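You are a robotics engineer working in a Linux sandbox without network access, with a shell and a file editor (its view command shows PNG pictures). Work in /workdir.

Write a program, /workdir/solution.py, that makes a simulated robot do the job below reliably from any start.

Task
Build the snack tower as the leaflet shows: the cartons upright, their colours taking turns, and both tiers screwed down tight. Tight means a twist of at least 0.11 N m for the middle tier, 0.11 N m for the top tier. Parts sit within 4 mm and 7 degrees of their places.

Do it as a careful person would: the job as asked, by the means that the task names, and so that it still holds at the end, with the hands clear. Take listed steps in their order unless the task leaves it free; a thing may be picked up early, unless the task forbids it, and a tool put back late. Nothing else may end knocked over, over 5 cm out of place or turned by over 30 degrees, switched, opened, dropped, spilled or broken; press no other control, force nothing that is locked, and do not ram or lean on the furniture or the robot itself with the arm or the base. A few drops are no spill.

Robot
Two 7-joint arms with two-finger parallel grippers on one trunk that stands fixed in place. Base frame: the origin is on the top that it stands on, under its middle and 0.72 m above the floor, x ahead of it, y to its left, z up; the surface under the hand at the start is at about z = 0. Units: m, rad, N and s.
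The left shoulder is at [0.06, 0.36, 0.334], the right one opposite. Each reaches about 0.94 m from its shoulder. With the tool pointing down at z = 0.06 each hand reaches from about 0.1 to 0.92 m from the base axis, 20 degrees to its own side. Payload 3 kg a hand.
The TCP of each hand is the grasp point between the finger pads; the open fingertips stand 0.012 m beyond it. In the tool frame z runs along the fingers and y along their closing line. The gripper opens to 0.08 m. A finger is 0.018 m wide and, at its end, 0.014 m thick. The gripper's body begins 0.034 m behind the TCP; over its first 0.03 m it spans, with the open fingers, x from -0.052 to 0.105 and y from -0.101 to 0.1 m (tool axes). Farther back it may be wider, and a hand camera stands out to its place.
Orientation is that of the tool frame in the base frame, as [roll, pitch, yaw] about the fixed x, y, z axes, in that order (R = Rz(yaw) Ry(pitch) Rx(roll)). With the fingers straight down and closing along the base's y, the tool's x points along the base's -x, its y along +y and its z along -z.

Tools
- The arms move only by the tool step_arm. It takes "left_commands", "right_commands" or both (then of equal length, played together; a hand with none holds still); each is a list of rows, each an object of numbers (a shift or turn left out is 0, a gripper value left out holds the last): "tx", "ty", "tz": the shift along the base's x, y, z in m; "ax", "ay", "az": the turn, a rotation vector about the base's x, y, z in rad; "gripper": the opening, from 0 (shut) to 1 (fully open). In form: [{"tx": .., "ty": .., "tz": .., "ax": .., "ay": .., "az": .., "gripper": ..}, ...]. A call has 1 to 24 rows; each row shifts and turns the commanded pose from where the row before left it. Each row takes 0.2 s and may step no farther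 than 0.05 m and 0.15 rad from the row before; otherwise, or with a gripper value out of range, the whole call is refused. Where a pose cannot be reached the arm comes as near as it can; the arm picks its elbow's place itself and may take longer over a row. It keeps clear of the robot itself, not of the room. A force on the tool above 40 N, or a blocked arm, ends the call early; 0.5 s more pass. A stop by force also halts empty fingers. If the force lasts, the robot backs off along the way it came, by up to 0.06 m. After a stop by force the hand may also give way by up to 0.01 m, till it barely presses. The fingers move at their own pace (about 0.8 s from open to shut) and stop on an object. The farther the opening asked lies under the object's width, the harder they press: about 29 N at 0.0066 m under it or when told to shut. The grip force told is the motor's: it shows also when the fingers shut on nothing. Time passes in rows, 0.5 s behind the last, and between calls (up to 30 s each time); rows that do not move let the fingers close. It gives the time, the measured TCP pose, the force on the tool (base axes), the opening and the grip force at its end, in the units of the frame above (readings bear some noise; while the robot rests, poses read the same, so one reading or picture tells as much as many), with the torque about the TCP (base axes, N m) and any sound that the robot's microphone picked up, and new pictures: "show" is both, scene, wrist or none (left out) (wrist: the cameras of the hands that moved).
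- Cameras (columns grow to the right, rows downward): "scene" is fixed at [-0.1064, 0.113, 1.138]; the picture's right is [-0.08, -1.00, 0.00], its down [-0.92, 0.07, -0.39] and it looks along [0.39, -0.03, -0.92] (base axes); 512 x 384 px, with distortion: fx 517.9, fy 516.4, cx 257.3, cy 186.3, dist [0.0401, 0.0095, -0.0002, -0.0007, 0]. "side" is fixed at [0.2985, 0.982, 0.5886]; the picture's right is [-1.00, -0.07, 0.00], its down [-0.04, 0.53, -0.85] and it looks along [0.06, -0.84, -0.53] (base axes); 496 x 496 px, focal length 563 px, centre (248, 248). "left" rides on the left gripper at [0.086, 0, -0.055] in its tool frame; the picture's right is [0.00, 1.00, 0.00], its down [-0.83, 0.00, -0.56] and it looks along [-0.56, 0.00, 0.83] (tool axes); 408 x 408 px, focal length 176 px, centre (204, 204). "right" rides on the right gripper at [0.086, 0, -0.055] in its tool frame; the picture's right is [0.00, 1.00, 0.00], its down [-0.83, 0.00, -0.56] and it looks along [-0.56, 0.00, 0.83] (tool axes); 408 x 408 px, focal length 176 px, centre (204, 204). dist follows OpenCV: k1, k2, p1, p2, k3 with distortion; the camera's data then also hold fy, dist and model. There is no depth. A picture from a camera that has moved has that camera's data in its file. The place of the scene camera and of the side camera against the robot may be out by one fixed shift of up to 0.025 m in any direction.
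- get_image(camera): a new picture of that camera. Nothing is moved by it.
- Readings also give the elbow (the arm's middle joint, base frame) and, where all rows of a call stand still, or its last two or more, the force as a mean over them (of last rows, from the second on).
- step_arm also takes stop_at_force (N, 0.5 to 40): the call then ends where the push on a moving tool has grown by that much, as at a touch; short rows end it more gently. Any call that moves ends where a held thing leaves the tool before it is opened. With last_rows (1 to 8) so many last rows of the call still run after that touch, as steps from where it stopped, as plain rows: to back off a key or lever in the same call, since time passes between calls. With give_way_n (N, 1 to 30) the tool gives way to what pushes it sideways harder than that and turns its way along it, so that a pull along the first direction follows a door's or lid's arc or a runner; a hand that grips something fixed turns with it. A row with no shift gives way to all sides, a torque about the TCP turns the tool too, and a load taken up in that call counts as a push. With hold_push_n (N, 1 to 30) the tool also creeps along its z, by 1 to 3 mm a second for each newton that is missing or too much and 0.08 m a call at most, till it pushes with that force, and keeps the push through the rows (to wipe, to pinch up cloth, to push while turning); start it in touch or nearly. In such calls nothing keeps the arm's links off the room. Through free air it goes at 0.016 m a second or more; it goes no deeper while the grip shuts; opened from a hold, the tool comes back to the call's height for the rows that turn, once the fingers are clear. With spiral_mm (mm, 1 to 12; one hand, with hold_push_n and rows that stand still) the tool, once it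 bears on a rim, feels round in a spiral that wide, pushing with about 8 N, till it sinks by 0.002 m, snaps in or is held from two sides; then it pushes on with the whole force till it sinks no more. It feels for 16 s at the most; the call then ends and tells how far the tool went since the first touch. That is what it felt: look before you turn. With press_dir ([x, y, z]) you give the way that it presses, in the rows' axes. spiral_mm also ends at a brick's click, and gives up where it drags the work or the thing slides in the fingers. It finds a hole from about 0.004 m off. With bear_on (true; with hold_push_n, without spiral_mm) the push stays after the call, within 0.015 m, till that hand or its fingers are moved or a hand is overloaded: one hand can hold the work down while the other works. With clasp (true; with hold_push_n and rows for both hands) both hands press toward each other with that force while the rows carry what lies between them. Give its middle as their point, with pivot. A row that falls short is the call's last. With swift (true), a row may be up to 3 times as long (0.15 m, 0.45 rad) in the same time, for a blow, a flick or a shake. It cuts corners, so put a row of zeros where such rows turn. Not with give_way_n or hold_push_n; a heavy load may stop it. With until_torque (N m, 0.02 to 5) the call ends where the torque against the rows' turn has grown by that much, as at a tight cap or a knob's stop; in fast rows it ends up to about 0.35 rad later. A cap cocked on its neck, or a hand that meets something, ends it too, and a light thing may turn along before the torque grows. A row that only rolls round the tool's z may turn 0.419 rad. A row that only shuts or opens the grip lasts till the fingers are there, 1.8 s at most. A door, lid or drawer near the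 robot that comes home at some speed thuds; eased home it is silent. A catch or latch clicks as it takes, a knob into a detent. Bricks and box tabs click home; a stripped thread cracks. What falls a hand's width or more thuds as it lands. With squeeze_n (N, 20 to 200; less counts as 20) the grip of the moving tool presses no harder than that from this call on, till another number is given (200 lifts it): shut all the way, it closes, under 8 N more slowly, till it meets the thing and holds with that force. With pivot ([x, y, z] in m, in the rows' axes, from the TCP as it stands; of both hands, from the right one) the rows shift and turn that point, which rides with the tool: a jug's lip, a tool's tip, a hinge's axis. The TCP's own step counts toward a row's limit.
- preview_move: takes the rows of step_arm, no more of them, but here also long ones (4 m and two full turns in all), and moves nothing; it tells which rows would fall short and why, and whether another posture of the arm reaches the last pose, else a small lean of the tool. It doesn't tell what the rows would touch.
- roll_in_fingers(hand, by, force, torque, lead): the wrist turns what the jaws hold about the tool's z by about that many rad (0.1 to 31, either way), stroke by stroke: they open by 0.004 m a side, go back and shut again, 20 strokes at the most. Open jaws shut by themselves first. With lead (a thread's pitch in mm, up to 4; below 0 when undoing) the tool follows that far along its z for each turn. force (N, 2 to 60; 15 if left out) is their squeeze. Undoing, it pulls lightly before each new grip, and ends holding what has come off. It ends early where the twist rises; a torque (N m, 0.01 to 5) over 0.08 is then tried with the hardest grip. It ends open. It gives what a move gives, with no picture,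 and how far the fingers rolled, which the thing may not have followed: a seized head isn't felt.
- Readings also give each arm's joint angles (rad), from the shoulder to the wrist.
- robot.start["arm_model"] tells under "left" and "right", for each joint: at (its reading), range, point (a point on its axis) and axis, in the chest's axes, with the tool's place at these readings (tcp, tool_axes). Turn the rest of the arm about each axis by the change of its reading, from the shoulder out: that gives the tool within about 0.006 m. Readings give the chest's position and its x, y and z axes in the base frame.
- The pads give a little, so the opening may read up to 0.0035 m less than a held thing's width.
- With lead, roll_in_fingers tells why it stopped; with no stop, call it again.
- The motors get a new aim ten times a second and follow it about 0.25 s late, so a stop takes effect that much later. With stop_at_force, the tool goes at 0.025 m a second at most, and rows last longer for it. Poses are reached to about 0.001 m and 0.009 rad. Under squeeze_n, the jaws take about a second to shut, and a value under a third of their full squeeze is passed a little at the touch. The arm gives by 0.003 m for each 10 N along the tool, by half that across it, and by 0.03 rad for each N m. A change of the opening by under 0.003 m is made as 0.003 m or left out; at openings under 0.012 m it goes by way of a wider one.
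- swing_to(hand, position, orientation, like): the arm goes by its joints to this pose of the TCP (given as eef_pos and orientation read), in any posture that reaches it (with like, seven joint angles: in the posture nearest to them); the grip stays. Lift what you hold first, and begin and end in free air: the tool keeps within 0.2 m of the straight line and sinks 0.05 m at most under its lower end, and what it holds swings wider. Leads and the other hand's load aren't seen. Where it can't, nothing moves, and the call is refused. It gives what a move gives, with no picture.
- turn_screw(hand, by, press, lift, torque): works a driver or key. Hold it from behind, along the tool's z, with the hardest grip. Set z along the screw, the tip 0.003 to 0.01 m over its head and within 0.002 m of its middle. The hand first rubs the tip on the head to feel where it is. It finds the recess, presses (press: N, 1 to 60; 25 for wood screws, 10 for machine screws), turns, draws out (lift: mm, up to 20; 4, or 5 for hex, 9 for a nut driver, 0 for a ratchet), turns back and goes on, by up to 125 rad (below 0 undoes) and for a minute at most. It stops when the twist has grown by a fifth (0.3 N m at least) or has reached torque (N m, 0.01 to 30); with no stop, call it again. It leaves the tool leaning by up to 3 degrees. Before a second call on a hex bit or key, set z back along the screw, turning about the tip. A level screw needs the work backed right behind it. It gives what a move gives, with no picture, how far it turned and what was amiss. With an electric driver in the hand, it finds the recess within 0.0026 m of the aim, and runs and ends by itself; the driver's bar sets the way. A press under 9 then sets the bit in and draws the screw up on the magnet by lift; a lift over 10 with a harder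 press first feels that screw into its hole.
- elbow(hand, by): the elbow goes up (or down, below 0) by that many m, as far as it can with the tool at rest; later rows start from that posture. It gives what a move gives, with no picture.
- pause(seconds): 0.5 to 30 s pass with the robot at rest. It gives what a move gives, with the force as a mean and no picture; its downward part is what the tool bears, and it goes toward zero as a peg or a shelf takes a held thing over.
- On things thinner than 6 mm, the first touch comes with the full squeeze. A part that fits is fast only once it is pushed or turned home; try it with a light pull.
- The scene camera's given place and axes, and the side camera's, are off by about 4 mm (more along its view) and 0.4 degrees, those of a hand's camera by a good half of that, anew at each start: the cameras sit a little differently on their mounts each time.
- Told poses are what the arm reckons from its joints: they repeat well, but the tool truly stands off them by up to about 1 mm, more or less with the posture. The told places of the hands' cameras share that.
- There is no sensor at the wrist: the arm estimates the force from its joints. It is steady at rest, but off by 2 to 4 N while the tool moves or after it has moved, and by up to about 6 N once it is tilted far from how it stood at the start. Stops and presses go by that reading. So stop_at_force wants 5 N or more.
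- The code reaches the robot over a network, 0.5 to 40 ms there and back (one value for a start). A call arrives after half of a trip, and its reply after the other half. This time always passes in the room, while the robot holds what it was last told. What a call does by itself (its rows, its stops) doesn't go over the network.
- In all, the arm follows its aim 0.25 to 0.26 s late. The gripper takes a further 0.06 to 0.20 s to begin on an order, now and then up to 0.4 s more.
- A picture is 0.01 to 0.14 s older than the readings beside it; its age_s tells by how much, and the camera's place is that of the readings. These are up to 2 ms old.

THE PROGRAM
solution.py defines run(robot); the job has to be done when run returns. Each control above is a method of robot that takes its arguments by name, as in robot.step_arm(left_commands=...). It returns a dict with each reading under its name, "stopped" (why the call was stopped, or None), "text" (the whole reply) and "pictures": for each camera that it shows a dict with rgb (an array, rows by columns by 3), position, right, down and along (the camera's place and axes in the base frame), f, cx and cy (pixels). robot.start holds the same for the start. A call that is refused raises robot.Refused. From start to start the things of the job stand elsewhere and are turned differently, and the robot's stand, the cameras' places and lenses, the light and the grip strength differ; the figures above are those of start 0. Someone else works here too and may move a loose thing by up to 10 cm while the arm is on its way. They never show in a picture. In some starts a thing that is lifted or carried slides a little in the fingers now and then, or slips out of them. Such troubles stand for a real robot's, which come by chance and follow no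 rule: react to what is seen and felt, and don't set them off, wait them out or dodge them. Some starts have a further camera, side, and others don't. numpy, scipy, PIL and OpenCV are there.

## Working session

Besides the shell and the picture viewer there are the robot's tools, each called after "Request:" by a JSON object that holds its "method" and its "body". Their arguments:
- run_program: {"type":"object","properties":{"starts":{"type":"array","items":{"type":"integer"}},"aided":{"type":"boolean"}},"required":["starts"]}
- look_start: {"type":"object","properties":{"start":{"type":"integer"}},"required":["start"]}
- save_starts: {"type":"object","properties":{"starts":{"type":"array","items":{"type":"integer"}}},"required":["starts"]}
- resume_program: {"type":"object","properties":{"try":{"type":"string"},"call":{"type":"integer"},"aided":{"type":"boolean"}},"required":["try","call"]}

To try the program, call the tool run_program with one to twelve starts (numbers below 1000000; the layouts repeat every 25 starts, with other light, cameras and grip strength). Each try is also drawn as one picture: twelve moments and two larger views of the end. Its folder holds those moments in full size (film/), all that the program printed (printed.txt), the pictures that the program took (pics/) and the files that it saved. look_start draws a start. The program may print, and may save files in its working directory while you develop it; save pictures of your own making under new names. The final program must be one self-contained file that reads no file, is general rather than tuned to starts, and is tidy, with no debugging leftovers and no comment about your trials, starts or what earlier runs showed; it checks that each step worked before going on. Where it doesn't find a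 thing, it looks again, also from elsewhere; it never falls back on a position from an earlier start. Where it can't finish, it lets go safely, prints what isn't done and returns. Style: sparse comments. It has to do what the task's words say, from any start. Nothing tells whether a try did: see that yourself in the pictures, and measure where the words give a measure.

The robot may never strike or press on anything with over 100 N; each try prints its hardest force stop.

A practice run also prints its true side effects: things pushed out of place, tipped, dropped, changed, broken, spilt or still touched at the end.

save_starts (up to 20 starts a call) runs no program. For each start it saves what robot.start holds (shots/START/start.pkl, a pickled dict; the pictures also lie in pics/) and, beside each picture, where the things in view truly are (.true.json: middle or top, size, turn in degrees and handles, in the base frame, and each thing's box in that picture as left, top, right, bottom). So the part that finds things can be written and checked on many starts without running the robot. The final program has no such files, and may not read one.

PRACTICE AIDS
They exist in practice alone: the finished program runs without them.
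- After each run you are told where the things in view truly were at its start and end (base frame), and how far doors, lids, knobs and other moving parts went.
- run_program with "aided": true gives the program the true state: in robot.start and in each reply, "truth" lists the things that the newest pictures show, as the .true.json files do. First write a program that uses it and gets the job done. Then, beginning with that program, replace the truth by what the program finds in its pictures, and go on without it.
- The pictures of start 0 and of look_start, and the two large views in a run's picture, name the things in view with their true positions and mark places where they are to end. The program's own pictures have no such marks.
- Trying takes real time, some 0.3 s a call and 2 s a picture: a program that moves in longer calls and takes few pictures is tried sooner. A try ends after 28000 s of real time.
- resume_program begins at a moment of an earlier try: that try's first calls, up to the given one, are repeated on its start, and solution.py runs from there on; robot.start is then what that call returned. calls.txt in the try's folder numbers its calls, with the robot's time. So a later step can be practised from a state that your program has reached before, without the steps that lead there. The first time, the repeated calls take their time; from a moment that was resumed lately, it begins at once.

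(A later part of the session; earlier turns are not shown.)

```bash
cd /workdir && cat src/s8_robot.py src/s9_job.py
```

```text
# ---------------------------------------------------------------- driving the robot

class Setback(Exception):
    """A step went otherwise than planned; the job goes on from what is seen next."""


class Refusal(Setback):
    """A move could not be made."""


class Arms:
    def __init__(self, robot):
        self.robot, self.reading = robot, dict(robot.start)
        self.bias = {hand: np.zeros(6) for hand in HANDS}
        self.skew = {hand: np.eye(4) for hand in HANDS}

    def call(self, name, **arguments):
        try:
            reply = getattr(self.robot, name)(**arguments)
        except self.robot.Refused as refusal:
            raise Refusal(f'{name} was refused: {refusal}') from None
        self.reading.update(reply)
        return reply.get('stopped')

    def play(self, hand, rows, **options):
        return self.call('step_arm', **{f'{hand}_commands': rows}, **options)

    def q(self, hand):
        return np.array(self.reading[f'{hand}_joint angles'])

    def width(self, hand):
        return self.reading[f'{hand}_width']

    def told(self, hand):
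        roll, pitch, yaw = self.reading[f'{hand}_orientation']
        return at(*self.reading[f'{hand}_eef_pos']) @ rz(yaw) @ ry(pitch) @ rx(roll)

    def tool(self, hand):
        """The tool's pose as its camera's data have it."""
        return nudged(self.told(hand), self.bias[hand])

    def picture(self, hand):
        self.call('get_image', camera=hand)
        picture, other = self.reading['pictures'][hand], OTHER[hand]
        blockers = join(moved(grown(hand_solids(self.width(hand))[:6], 0.002), self.tool(hand)), BARE_FEET,
                        arm_solids(other, self.q(other)[None], hand_solids(self.width(other)))[0])
        view = View(picture, blockers, self.skew[hand])
        self.bias[hand] = offset(view.tool, self.told(hand))
        return picture, view

    def step(self, goals, shift, spin=0.1, **options):
        """Straight moves of one hand or both in rows of at most that size; tells why they stopped, if they did."""
        ways = {hand: offset(goal, self.tool(hand)) for hand, goal in goals.items()}
        count = max(int(max(norm(way[:3]) / shift, norm(way[3:]) / spin)) + 1 for way in ways.values())
        for left in range(count, 0, -24):
            rows = {f'{hand}_commands': [row(way / count)] * min(left, 24) for hand, way in ways.items()}
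            if stopped := self.call('step_arm', **rows, **options):
                return stopped
        return None

    def feel(self, hand, start, goal, force=6.0):
        """Gets onto the line between two poses and creeps along it till its end or a touch; gives the way left."""
        way, direction = offset(goal, self.tool(hand)), unit(pos(goal - start))
        along = np.r_[direction * (way[:3] @ direction), 0, 0, 0]
        count = int(np.clip(norm(along) / 0.0028 + 1, 1, 22))
        rows = [row((way - along) / 2)] * 2 + [row(along / count)] * count
        self.play(hand, rows, stop_at_force=force)
        return pos(goal - self.tool(hand)) @ direction

    def grip(self, hand, width, squeeze=20):
        if width == 0 or abs(width - self.width(hand)) > 0.001:
            self.play(hand, [{'gripper': float(np.clip(width / 0.08, 0, 1))}], squeeze_n=squeeze)

    def swing(self, hand, q, start=None):
        """Goes to a posture by the joints, in pieces that stay near a straight line and that the robot accepts."""
        start = self.q(hand) if start is None else start
        if np.abs(q - self.q(hand)).max() < 0.004:
            return None
        path = pos(tool_at(hand, np.linspace(start, q, 13)))
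        bulge, sag = norm(path - np.linspace(path[0], path[-1], 13)).max(), path[::12, 2].min() - path[:, 2].min()
        if bulge < 0.15 and sag < 0.035:
            with contextlib.suppress(Refusal):
                return self.swing_at_once(hand, q)
        if np.abs(q - start).max() < 0.25:
            return self.arrive(hand, tool_at(hand, q), self.step({hand: tool_at(hand, q)}, 0.012))
        self.swing(hand, (start + q) / 2, start)
        return self.swing(hand, q, (start + q) / 2)

    def swing_at_once(self, hand, q):
        T = nudged(tool_at(hand, q), -self.bias[hand])
        angles = np.array([np.arctan2(T[2, 1], T[2, 2]), -np.arcsin(np.clip(T[2, 0], -1, 1)), heading(T)])
        stopped = self.call('swing_to', hand=hand, position=pos(T).tolist(), orientation=angles.tolist(), like=q.tolist())
        self.arrive(hand, tool_at(hand, q), stopped)

    def arrive(self, hand, T, stopped):
        if stopped:
            raise Setback(stopped)
        if norm(pos(T - self.tool(hand))) > 0.01:
            raise Refusal('a swing fell short')


def row(step):
    return dict(zip(('tx', 'ty', 'tz', 'ax', 'ay', 'az'), map(float, step)))


# ---------------------------------------------------------------- the job

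# Places over the table (x, y, z, yaw and tilt in degrees) from which both hands take their first look.
SURVEY = {'left': [(0.36, 0.52, 0.25, -25, 15), (0.48, 0.45, 0.27, -100, 15), (0.46, 0.27, 0.27, -170, 8),
                   (0.38, 0.33, 0.25, -85, 25), (0.32, 0.17, 0.25, 0, 17), (0.45, 0.10, 0.27, 70, 17)],
          'right': [(0.33, -0.02, 0.25, 20, 15), (0.46, -0.10, 0.27, 95, 15), (0.45, -0.22, 0.27, 165, 5),
                    (0.42, -0.28, 0.27, 90, 0), (0.39, -0.30, 0.25, 5, 17), (0.36, -0.31, 0.23, -60, 25)]}
# How freely things other than cartons turn about the tool's axes between the pads.
SWAY = {'hoop': (0.05, 0.08, 0.03), 'middle': (0.02, 0.1, 0.2), 'top': (0.02, 0.1, 0.2)}
# The hoop's way over the cartons, far side first: its middle's shift from the hand, its rise and its dip.
HOOKING = ((0.016, 0.03, 12), (0.016, 0, 12), (0.004, 0, 12), (0, 0, 5), (0, -0.006, 3))
THREAD_TURN, TWIST = 6 * np.pi, 0.3
SLIPPED = 'left the tool'
MOST_MOVES = 260
NAMES = {**{kind: f'{kind} carton' for kind in CARTONS}, **{kind: f'{kind} tier (screwed tight)' for kind in TIERS}}


class Job:
    def __init__(self, robot):
        self.arms, self.scene = Arms(robot), Scene()
        self.hand, self.aim = 'left', None
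        self.held = self.hold = self.settled_hold = self.grasp = None
        self.misses, self.bumped = 0, False

    # Moving

    def carried(self, hand):
        load = moved(self.held.shape.solids, self.hold) if self.held and hand == self.hand else join()
        return join(hand_at(np.eye(4), self.arms.width(hand)), load)

    def space(self, hand):
        return Space(hand, self.scene.obstacles(self.held), self.arms.q(OTHER[hand]))

    def hop(self, q):
        """Swings to a posture close by or, if the arm stands so that this would touch something, goes straight to its pose."""
        hand, ends = self.hand, np.array([self.arms.q(self.hand), q])
        space, carried = self.space(hand), self.carried(hand)
        if space.swings(*ends, carried, space.room(ends, carried, 0.002).min() - 0.002):
            self.arms.swing(hand, q)
        else:
            self.arms.arrive(hand, tool_at(hand, q), self.arms.step({hand: tool_at(hand, q)}, 0.005, 0.05, stop_at_force=14))

    def route(self, hand, q):
        space = self.space(hand)
        if space.room(self.arms.q(hand)[None], self.carried(hand))[0] < 0.002:
            self.back_off(space)
        way = space.route(self.arms.q(hand), q, self.carried(hand))
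        try:
            if way is None:
                raise Refusal('no free way')
            for via in way:
                self.arms.swing(hand, via)
        except Refusal:
            self.back_off(space)
            raise

    def back_off(self, space):
        """Moves a hand a little way up, to the side on which there is most room, if that leaves it any."""
        def room(T):
            return space.room(eased(hand, self.arms.q(hand), T)[None], self.carried(hand), 0.08)[0]

        hand, shifts = space.hand, 0.04 * UP + 0.03 * np.vstack([0 * UP, around(6)[:, :3, 0]])
        tool = self.arms.tool(hand)
        goal = max(at(*shifts.T) @ tool, key=room)
        if room(goal) > min(room(tool), 0.01) and goal[2, 3] < 0.55:
            self.arms.step({hand: goal}, 0.005, stop_at_force=20)

    def park(self, hand):
        q = self.arms.q(hand)
        if np.abs(q - PARKED)[:6].max() > 0.15:
            self.route(hand, np.r_[PARKED[:6], np.clip(q[6], -1.8, 0.3)])

    def travel(self, hand, q):
        try:
            self.park(OTHER[hand])
        except Refusal:
            self.park(hand)
            self.park(OTHER[hand])
        self.hand = hand
        self.route(hand, q)

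    def travel_to_any(self, options):
        for hand, q in itertools.islice(options, 4):
            with contextlib.suppress(Refusal):
                self.travel(hand, q)
                break

    def descend(self, visit, T):
        """Goes down to a pose close to a visit's, slowly enough to stop at a touch."""
        arms, hand, above = self.arms, self.hand, self.arms.tool(self.hand)
        path = follow(hand, visit.q, T)
        q = eased(hand, visit.q, T) if path is None else path[-1]
        if follow(hand, arms.q(hand), T) is not None:
            if stopped := arms.step({hand: T}, 0.005, 0.05, stop_at_force=14):
                arms.step({hand: above}, 0.012)
                raise Setback(stopped)
        if np.abs(arms.q(hand) - q).max() > 0.25 or differ(arms.tool(hand), T, 0.003, 0.03):
            self.hop(q)

    def let_go(self, visit):
        self.arms.grip(self.hand, visit.opening)
        self.held = None
        self.arms.step({self.hand: self.arms.tool(self.hand) @ visit.back}, 0.012)
        rolled = (self.arms.q(self.hand) - visit.q)[6] * (visit.kind in TIERS)
        self.hop(np.r_[visit.empty_hover[:6], visit.empty_hover[6] + rolled])

    # Looking

    def survey(self):
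        shots = {hand: [] for hand in HANDS}
        for places in zip(*SURVEY.values()):
            goals = [at(x, y, z) @ rz(yaw * DEG) @ ry(tilt * DEG) @ DOWN for x, y, z, yaw, tilt in places]
            self.arms.step(dict(zip(SURVEY, goals)), 0.08, 0.25, swift=True)
            for hand in HANDS:
                shots[hand].append(self.arms.picture(hand))
        views = {hand: [view for _, view in shots[hand]] for hand in HANDS}
        every = views['left'] + views['right']
        for hand in HANDS:
            self.calibrate(hand, camera_skew([picture for picture, _ in shots[hand]], self.arms.width(hand)), views[hand])
        self.scene.find_missing(every)
        small = [thing for thing in self.scene.things if thing.shape.radius < 0.15]
        for hand in HANDS * 2:
            self.calibrate(hand, inv(MOUNT) @ camera_twist(small, views[hand]) @ MOUNT @ self.arms.skew[hand], views[hand])
        for thing in small:
            if not thing.seated:
                self.scene.refine(thing)
        self.scene.things = [thing for thing in self.scene.things if thing.quality > 0.55 or thing not in small]
        self.scene.find_missing(every)
        self.scene.far_edge = find_wall(every, self.scene.solids())
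        with contextlib.suppress(Setback):
            self.park('right')
            self.search(every, 9)

    def calibrate(self, hand, skew, views):
        self.arms.skew[hand] = skew
        for view in views:
            view.T = view.tool @ MOUNT @ skew

    def look(self, target=None, hand=None):
        """Takes a picture, checks the scene against it and measures the held thing and a target."""
        view = self.arms.picture(hand or self.hand)[1]
        if self.held:
            self.held.T = self.arms.tool(self.hand) @ self.hold
            if self.held.kind != 'lollipop':
                self.measure_hold(view)
                view.blockers = join(view.blockers, grown(self.held.solids, 0.002))
        if target:
            self.scene.refine(target, view)
        self.scene.check(view, self.held, target)
        return view

    def expect_no_change(self, changed=False):
        if changed or self.scene.in_doubt():
            raise Setback('things are not where they were')

    def look_at(self, points, weights, views):
        hands = [self.hand] if self.held else [self.hand, OTHER[self.hand]]
        carried = {hand: self.carried(hand) for hand in hands}
        self.travel_to_any(outlooks(self.scene.obstacles(self.held), carried, points, weights, views))
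        return self.look()

    def search(self, views, most):
        """Looks from ever other places, first where things were last, till none is missing."""
        scene = self.scene
        table = np.stack(mesh(np.arange(0.12, 0.66, 0.06), scene.left_edge() - np.arange(0.03, TABLE_WIDTH, 0.06), [0.02]), 1)
        for _ in range(most):
            if not scene.missing():
                break
            lost = np.array([pos(raised(thing.T, 0.01)) for thing in scene.things if thing.doubted]).reshape(-1, 3)
            near = np.exp(-0.5 * (norm((table[:, None] - lost)[..., :2]) / 0.08) ** 2).sum(1)
            views = views + [self.look_at(np.vstack([table, lost]), np.r_[near + 0.01, np.full(len(lost), 5)], views)]
            if len(views) >= 3:
                scene.find_missing(views, self.held)
            if len(lost) and not scene.in_doubt():
                break
        scene.things = [thing for thing in scene.things if not thing.doubted or thing.seated or thing.kind not in STEP_OF]
        for thing in scene.in_doubt():
            thing.doubted, thing.false_alarms = False, thing.false_alarms + 1

    def measure_hold(self, view):
        """Finds how the thing sits in the fingers: as it did, unless the picture clearly shows it slid."""
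        def fit(shape, T, shift, spin):
            to_base = np.kron(np.eye(2), axes(view.tool))
            weight = to_base @ spread_of((shift, 0.0005, shift), np.minimum(spin, sway)) @ to_base.T
            return fit_pose(shape, T, [view], others, (6, 4, 2.5, 1.5)[2 * (shift < 0.001):], T, weight) + (shape,)

        def merit(found):
            if thing.kind not in CARTONS:
                return found[1]
            slide = inv(view.tool) @ found[0] @ inv(self.settled_hold)
            return outline_share(shape, found[0], view, others) - 10 * norm(pos(slide)) - lean(slide) / 4 - (found[1] < 0.3)

        thing, others, before = self.held, self.scene.solids(self.held), view.tool @ self.settled_hold
        sway = SWAY.get(thing.kind, (0.01, 0.1, 0.015))
        shapes = [thing.shape]
        if thing.kind == 'hoop':
            shapes = [squashed(thing.shape, inv(self.settled_hold), share) for share in np.linspace(0.68, 1, 21)]
        T, quality, shape = max((fit(shape, before, 0.0007, 0.02) for shape in shapes), key=lambda found: found[1])
        guesses = [T, view.tool @ self.hold]
        if quality < (0.7 if thing.kind in CARTONS else 0.55):
            x, z, pitch = mesh([-0.006, 0, 0.006], [-0.006, 0, 0.006, 0.012], np.arange(-36, 37, 9) * DEG)
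            guesses += list(view.tool @ at(x, 0, z) @ ry(pitch) @ self.settled_hold)
        slid = max((fit(shape, guess, 0.003, 0.2) for guess in guesses), key=merit)
< truncated lines 311-334 >
...ed)) @ visit.tool
            if clearance(hand_at(T[None], [visit.opening]), self.scene.obstacles(thing))[0] < 0:
                raise Setback('no room for the fingers')
            return T

        self.travel(visit.hand, visit.empty_hover)
        self.arms.grip(self.hand, visit.opening)
        self.descend(visit, aim() @ visit.back)
        T = aim()
        for _ in range(2):
            if self.arms.feel(self.hand, T @ visit.back, T) < 0.003:
                return T
        self.let_go(visit)
        thing.doubted = True
        raise Setback('the fingers met something')

    def close_on(self, thing, visit):
        gap = HOOP_GAP * (thing.kind == 'hoop')
        self.arms.grip(self.hand, gap, squeeze=200 if gap else 20)
        width = max(visit.grasp['width'], gap)
        if not max(width - 0.005, 0.001) < self.arms.width(self.hand) < width + 0.003 + visit.grasp['spare']:
            thing.doubted, thing.seated = True, False
            self.let_go(visit)
            raise Setback('the grasp missed')

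    def pick(self, move):
        thing, visit, grasp = move.thing, move.start, move.start.grasp.copy()
        grasp['T'], thing.seated = inv(thing.T) @ visit.tool, False
        T = self.approach(thing, visit)
        self.close_on(thing, visit)
        tool = self.arms.tool(self.hand)
        self.held, self.grasp, self.misses = thing, grasp, 0
        self.hold = self.settled_hold = at(*pos(inv(tool) @ T) * (1, 0, 1)) @ inv(grasp['T'])
        if thing.kind == 'hoop':
            tool = dipped(raised(tool, 0.001), tool, thing.T, -CANT)
            self.arms.step({self.hand: tool}, 0.01, 0.03)
        if stopped := self.arms.step({self.hand: raised(tool, visit.lift)}, 0.01):
            raise Setback(stopped)
        self.hop(visit.laden_hover)
        self.look()

    def plan_put(self):
        grasps = np.array([self.grasp, self.grasp])
        grasps['T'][0], grasps['cost'] = inv(self.hold), (0, 1)
        source = InHand(self.hand, grasps[:2 - differ(self.hold @ self.grasp['T'], np.eye(4), 0.003, 0.1)])
        return self.scene.to_seat(self.held, source, 7 - self.misses ** 2 / 7) or self.scene.aside(self.held, source)

    def put(self, move):
        thing, visit, step = move.thing, move.end, STEP_OF[move.thing.kind]
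        carrier = self.scene.carrier(thing.kind) if move.purpose == 'seat' else None
        planned, self.aim = carrier and carrier.T, (visit.hand, visit.tool)
        trial = rz(2.4 * self.misses)[:3, 0] * 0.0005 * max(self.misses - 1, 0)

        def aim():
            self.look(carrier)
            goal = carrier.T @ inv(planned) @ visit.T if carrier else visit.T
            if thing.kind not in CARTONS:
                goal = goal @ rz(heading(inv(goal) @ visit.tool @ self.hold))
            self.expect_no_change(differ(goal @ inv(self.hold), visit.tool, 0.007, 0.17))
            return at(*trial) @ raised(goal, 0.0007) @ inv(self.hold)

        self.travel(self.hand, visit.laden_hover)
        self.descend(visit, raised(aim(), visit.lift))
        entry = (step.entry - step.release if carrier else 0) + 0.005
        T = aim()
        if carrier and thing.kind == 'hoop':
            self.hook(T @ self.hold)
        elif not self.arms.step({self.hand: raised(T, entry)}, 0.006):
            self.arms.feel(self.hand, raised(T, entry), T)
        self.look()
        short = max((thing.T - visit.T)[2, 3], (self.arms.tool(self.hand) - T)[2, 3] * (thing.kind != 'hoop'))
        if short > 0.0045 or lean(inv(visit.T) @ thing.T) > 0.17:
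            self.misses += 1
            if carrier or self.misses < 10:
                self.arms.step({self.hand: raised(T, visit.lift)}, 0.01)
                raise Setback('it did not go in')
        if carrier and thing.kind in TIERS:
            self.held, thing.seated = None, True
            return self.screw(thing, visit)
        thing.T = raised(placed(thing.T, pos(T @ self.hold)), visit.T[2, 3] - (T @ self.hold)[2, 3] - (step.release if carrier else 0))
        thing.views, thing.times_set_aside = [], thing.times_set_aside + (not carrier)
        thing.T = level(thing.T) if carrier else thing.T
        self.let_go(visit)
        return self.confirm_seat(thing, self.hand) if carrier else self.look(thing)

    def watch(self, visit, hole):
        """Holds a lollipop well above a hole and measures with the other hand's camera how it hangs there."""
        def look():
            arms.call('pause', seconds=0.5)
            seen = self.look(hand=watcher)
            self.expect_no_change()
            return seen

        arms, hand, watcher = self.arms, self.hand, OTHER[self.hand]
        high = eased(hand, visit.q, raised(visit.tool, hole[2] + STICK + 0.074 - visit.T[2, 3]))
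        shown = raised(tool_at(hand, high), -0.012)
        arm = arm_solids(hand, np.array([visit.q, high, visit.laden_hover]), hand_at(np.eye(4), visit.opening))
        marks = np.vstack([hole + 0.002 * UP, apply(shown @ self.hold, np.outer([-STICK, -0.035, -HEAD], UP))])
        self.travel(hand, visit.laden_hover)
        arms.grip(watcher, 0.08)
        views, backgrounds = [], []
        for post in watch_postures(watcher, self.scene.obstacles(self.held), arm, marks):
            self.hop(visit.laden_hover)
            try:
                self.route(watcher, post)
            except Refusal:
                continue
            background = look()
            self.hop(high)
            arms.step({hand: shown}, 0.006)
            if centre_on_hole(view := look(), hole):
                view.T = shown @ inv(arms.tool(hand)) @ view.T
                views, backgrounds = views + [view], backgrounds + [background]
        if len(views) < 2:
            self.scene.carrier('lollipop').doubted = True
            raise Refusal('the hole is not seen from two sides')
        found = fit_held_lollipop(shown @ self.hold, views, backgrounds)
        if found.quality < 0.8:
            raise Setback('the stick is not to be seen')
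        self.hold = inv(shown) @ found.T

    def plant(self, move):
        arms, hand = self.arms, self.hand
        lollipop, visit, depth = move.thing, move.end, HOLE_DEPTH - STEP_OF['lollipop'].release
        self.aim, self.misses = (hand, visit.tool), self.misses + 1
        self.watch(visit, pos(raised(visit.T, depth - STICK)))
        T = visit.T @ rz(heading(inv(visit.T) @ visit.tool @ self.hold)) @ inv(self.hold)
        if differ(T, visit.tool, 0.007, 0.2):
            raise Setback('it hangs otherwise than thought')
        self.descend(visit, raised(T, visit.lift))
        for height in (0.008, 0.005, 0.003):
            arms.step({hand: raised(T, depth + height)}, 0.005, 0.05)
        if arms.feel(hand, raised(T, depth), T) > 0.005:
            arms.step({hand: raised(T, visit.lift)}, 0.008)
            raise Setback('the stick did not go in')
        lollipop.T, lollipop.views = raised(T @ self.hold, depth - HOLE_DEPTH), []
        self.let_go(visit)
        self.confirm_seat(lollipop, OTHER[hand])

    def confirm_seat(self, thing, hand):
        """Looks at a thing that was let go over its seat; the hoop, and what isn't seen there, is sought afresh."""
        if thing.kind != 'hoop':
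            view = self.look(thing, hand)
            if thing.kind in CARTONS and thing.quality < 0.68 and not thing.doubted:
                self.scene.refine(thing, self.look_at(pos(raised(thing.T, 0.025))[None], np.ones(1), [view]))
            if not thing.doubted:
                self.scene.try_seat(thing)
        if not thing.seated:
            thing.lose()

    def hook(self, goal):
        far = unit(pos(goal - goal @ inv(self.hold)) * (1, 1, 0))
        for shift, rise, dip in HOOKING:
            T = at(*shift * far + rise * UP) @ dipped(goal, goal @ inv(self.hold), goal, dip * DEG) @ inv(self.hold)
            stopped = self.arms.step({self.hand: T}, 0.005, 0.05, stop_at_force=8)
            if stopped and SLIPPED not in stopped:
                break

    def screw(self, tier, visit):
        """Turns a gripped tier down in strokes till it resists with the full twist."""
        arms, hand, sense = self.arms, self.hand, SENSE[self.hand][6]
        first, last = np.sort(np.array([LOWEST[6], HIGHEST[6]]) * sense) + (0.3, -0.3)
        down, holds = pos(self.scene.carrier(tier.kind).T @ STEP_OF[tier.kind].seats[0] @ visit.grasp['T']), 0
        for _ in range(14):
            if last - arms.q(hand)[6] * sense < 0.5:
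                tool, back = arms.tool(hand), (arms.q(hand)[6] * sense - first) // (np.pi / 6) * np.pi / 6
                arms.grip(hand, visit.grasp['width'] + 0.014)
                arms.play(hand, [{'az': back / 13}] * 13)
                arms.step({hand: at(*down[:2], tool[2, 3]) @ rz(heading(tool @ DOWN) + back) @ DOWN}, 0.01)
                self.close_on(tier, visit)
            before, brisk = arms.q(hand)[6] * sense, tier.turned < THREAD_TURN - 2.5
            arc = min(last - before, THREAD_TURN - 2 - tier.turned if brisk else 2.4)
            count = int(arc / (0.4 if brisk else 0.11)) + 1
            stopped = arms.play(hand, [{'az': -arc / count}] * count, hold_push_n=4, until_torque=TWIST)
            tier.turned += arms.q(hand)[6] * sense - before
            holds = holds + 1 if 'torque' in str(stopped) else 0
            if holds == 2:
                tier.tight = tier.turned > THREAD_TURN - 4 or arms.tool(hand)[2, 3] < down[2] + 0.0015
                if tier.tight:
                    break
                # Resistance before the thread's end: ease the tier back so that it rights itself.
                arms.play(hand, [{'az': 0.1}] * 3)
                holds = 0
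        self.let_go(visit)
        self.scene.settle_tier(tier, arms.picture(hand)[1])

    def tighten(self, move):
        self.approach(move.thing, move.start)
        self.close_on(move.thing, move.start)
        self.screw(move.thing, move.start)

    def push(self, move):
        T = self.approach(move.thing, move.start)
        way = pos(move.end.T - move.start.T)
        left = self.arms.feel(self.hand, T, at(*way + 0.004 * unit(way)) @ T, 10)
        move.thing.lose(way - left * unit(way))
        self.arms.step({self.hand: at(*-0.004 * unit(way)) @ self.arms.tool(self.hand)}, 0.01)
        self.let_go(move.end if left < norm(way) / 2 else move.start)

    def turn(self, move):
        self.approach(move.thing, move.start)
        self.arms.grip(self.hand, 0)
        move.thing.lose()
        self.let_go(move.start)

    def roll(self, move):
        T, way = self.approach(move.thing, move.start), pos(move.end.T - move.start.T)
        self.arms.feel(self.hand, T, raised(T, -0.006))
        self.arms.play(self.hand, [{'tz': -0.0015}] + [row(way / 12)] * 12, stop_at_force=20)
        move.thing.lose(way / 2)
        self.arms.step({self.hand: raised(self.arms.tool(self.hand), 0.006)}, 0.003)
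        self.let_go(move.end)

    def rake(self, move):
        arms, hand, visit = self.arms, move.end.hand, move.end
        self.pick(move)
        self.travel(hand, visit.laden_hover)
        self.look()
        self.expect_no_change()
        T, stroke = visit.T @ inv(self.hold), at(*move.stroke)
        self.descend(visit, raised(T, visit.lift))
        arms.feel(hand, raised(T, visit.lift), T)
        arms.feel(hand, T, stroke @ T)
        arms.step({hand: raised(arms.tool(hand), visit.lift)}, 0.01)
        for thing in self.scene.loose():
            thing.doubted = thing is not self.held and norm(pos(thing.T - visit.T)) < 0.15

    def set_down(self):
        """Lowers the held thing, however it hangs, till it touches, if possible at a free spot, and lets go."""
        arms, hand = self.arms, self.hand
        options = [(min(cost, 9) + awkwardness(q), q) for spot, cost in zip(*self.scene.free_spots(self.held))
                   for T in at(*spot + 0.2 * UP) @ around(8) @ DOWN @ at(*-pos(self.hold)[:2]) for q in postures(hand, T)[:1]]
        self.travel_to_any((hand, q) for _, q in sorted(options, key=lambda option: option[0]))
        tool = arms.tool(hand)
        arms.feel(hand, tool, raised(tool, 0.025 - tool[2, 3]))
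        arms.grip(hand, arms.width(hand) + 0.015)
        self.lose_held()
        arms.step({hand: tool}, 0.02)

    def advance(self):
        """Does the next piece of work; tells whether there was any that could be done."""
        scene = self.scene
        if scene.in_doubt() or self.bumped:
            self.bumped = False
            self.search([], 9)
            return True
        if self.held:
            move = self.plan_put()
            if not move:
                self.set_down()
            elif (move.purpose, move.thing.kind) == ('seat', 'lollipop'):
                self.plant(move)
            else:
                self.put(move)
            return True
        if not (scene.due() and scene.of('base')):
            self.search([], 14)
        move = scene.due() and scene.of('base') and scene.next_move()
        if move:
            (self.pick if move.purpose in ('seat', 'aside') else getattr(self, move.purpose))(move)
            # Should the same have to be done again, it is better done otherwise.
            scene.mishaps += [self.aim] * (move.purpose != 'seat')
        return bool(move)

    def build(self):
        scene, stalls = self.scene, 0
        self.survey()
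        for _ in range(MOST_MOVES):
            if stalls > 3 or not (scene.step() or scene.in_doubt()):
                break
            try:
                if not self.advance():
                    stalls += 1
                    scene.start_afresh()
            except Setback as setback:
                self.recover(setback)

    def recover(self, setback):
        scene, slipped = self.scene, SLIPPED in str(setback)
        self.bumped = str(setback).startswith('stopped') and not slipped
        if self.aim:
            scene.mishaps += [self.aim] * (3 if self.bumped or isinstance(setback, Refusal) else 1)
        if self.held and (slipped or self.arms.width(self.hand) < 0.5 * self.grasp['width']):
            self.lose_held()
        for lollipop in scene.loose(['lollipop']) * (not self.held):
            scene.try_seat(lollipop)
        if self.bumped:
            for thing in scene.loose():
                thing.doubted = thing is not self.held and norm(pos(thing.T - self.arms.tool(self.hand))[:2]) < 0.22

    def finish(self):
        with contextlib.suppress(Setback):
            if self.held:
                self.set_down()
        for hand in (self.hand, OTHER[self.hand]):
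            with contextlib.suppress(Setback):
                self.park(hand)
        left = [f'{self.scene.undone(kind)} x {NAMES.get(kind, kind)}' for kind in STEP_OF if self.scene.undone(kind)]
        print('Not done: ' + ', '.join(left) if left else 'The snack tower is built.')


def run(robot):
    job = Job(robot)
    try:
        job.build()
    except Exception as error:
        print(f'The work had to stop: {error!r}')
    job.finish()
```

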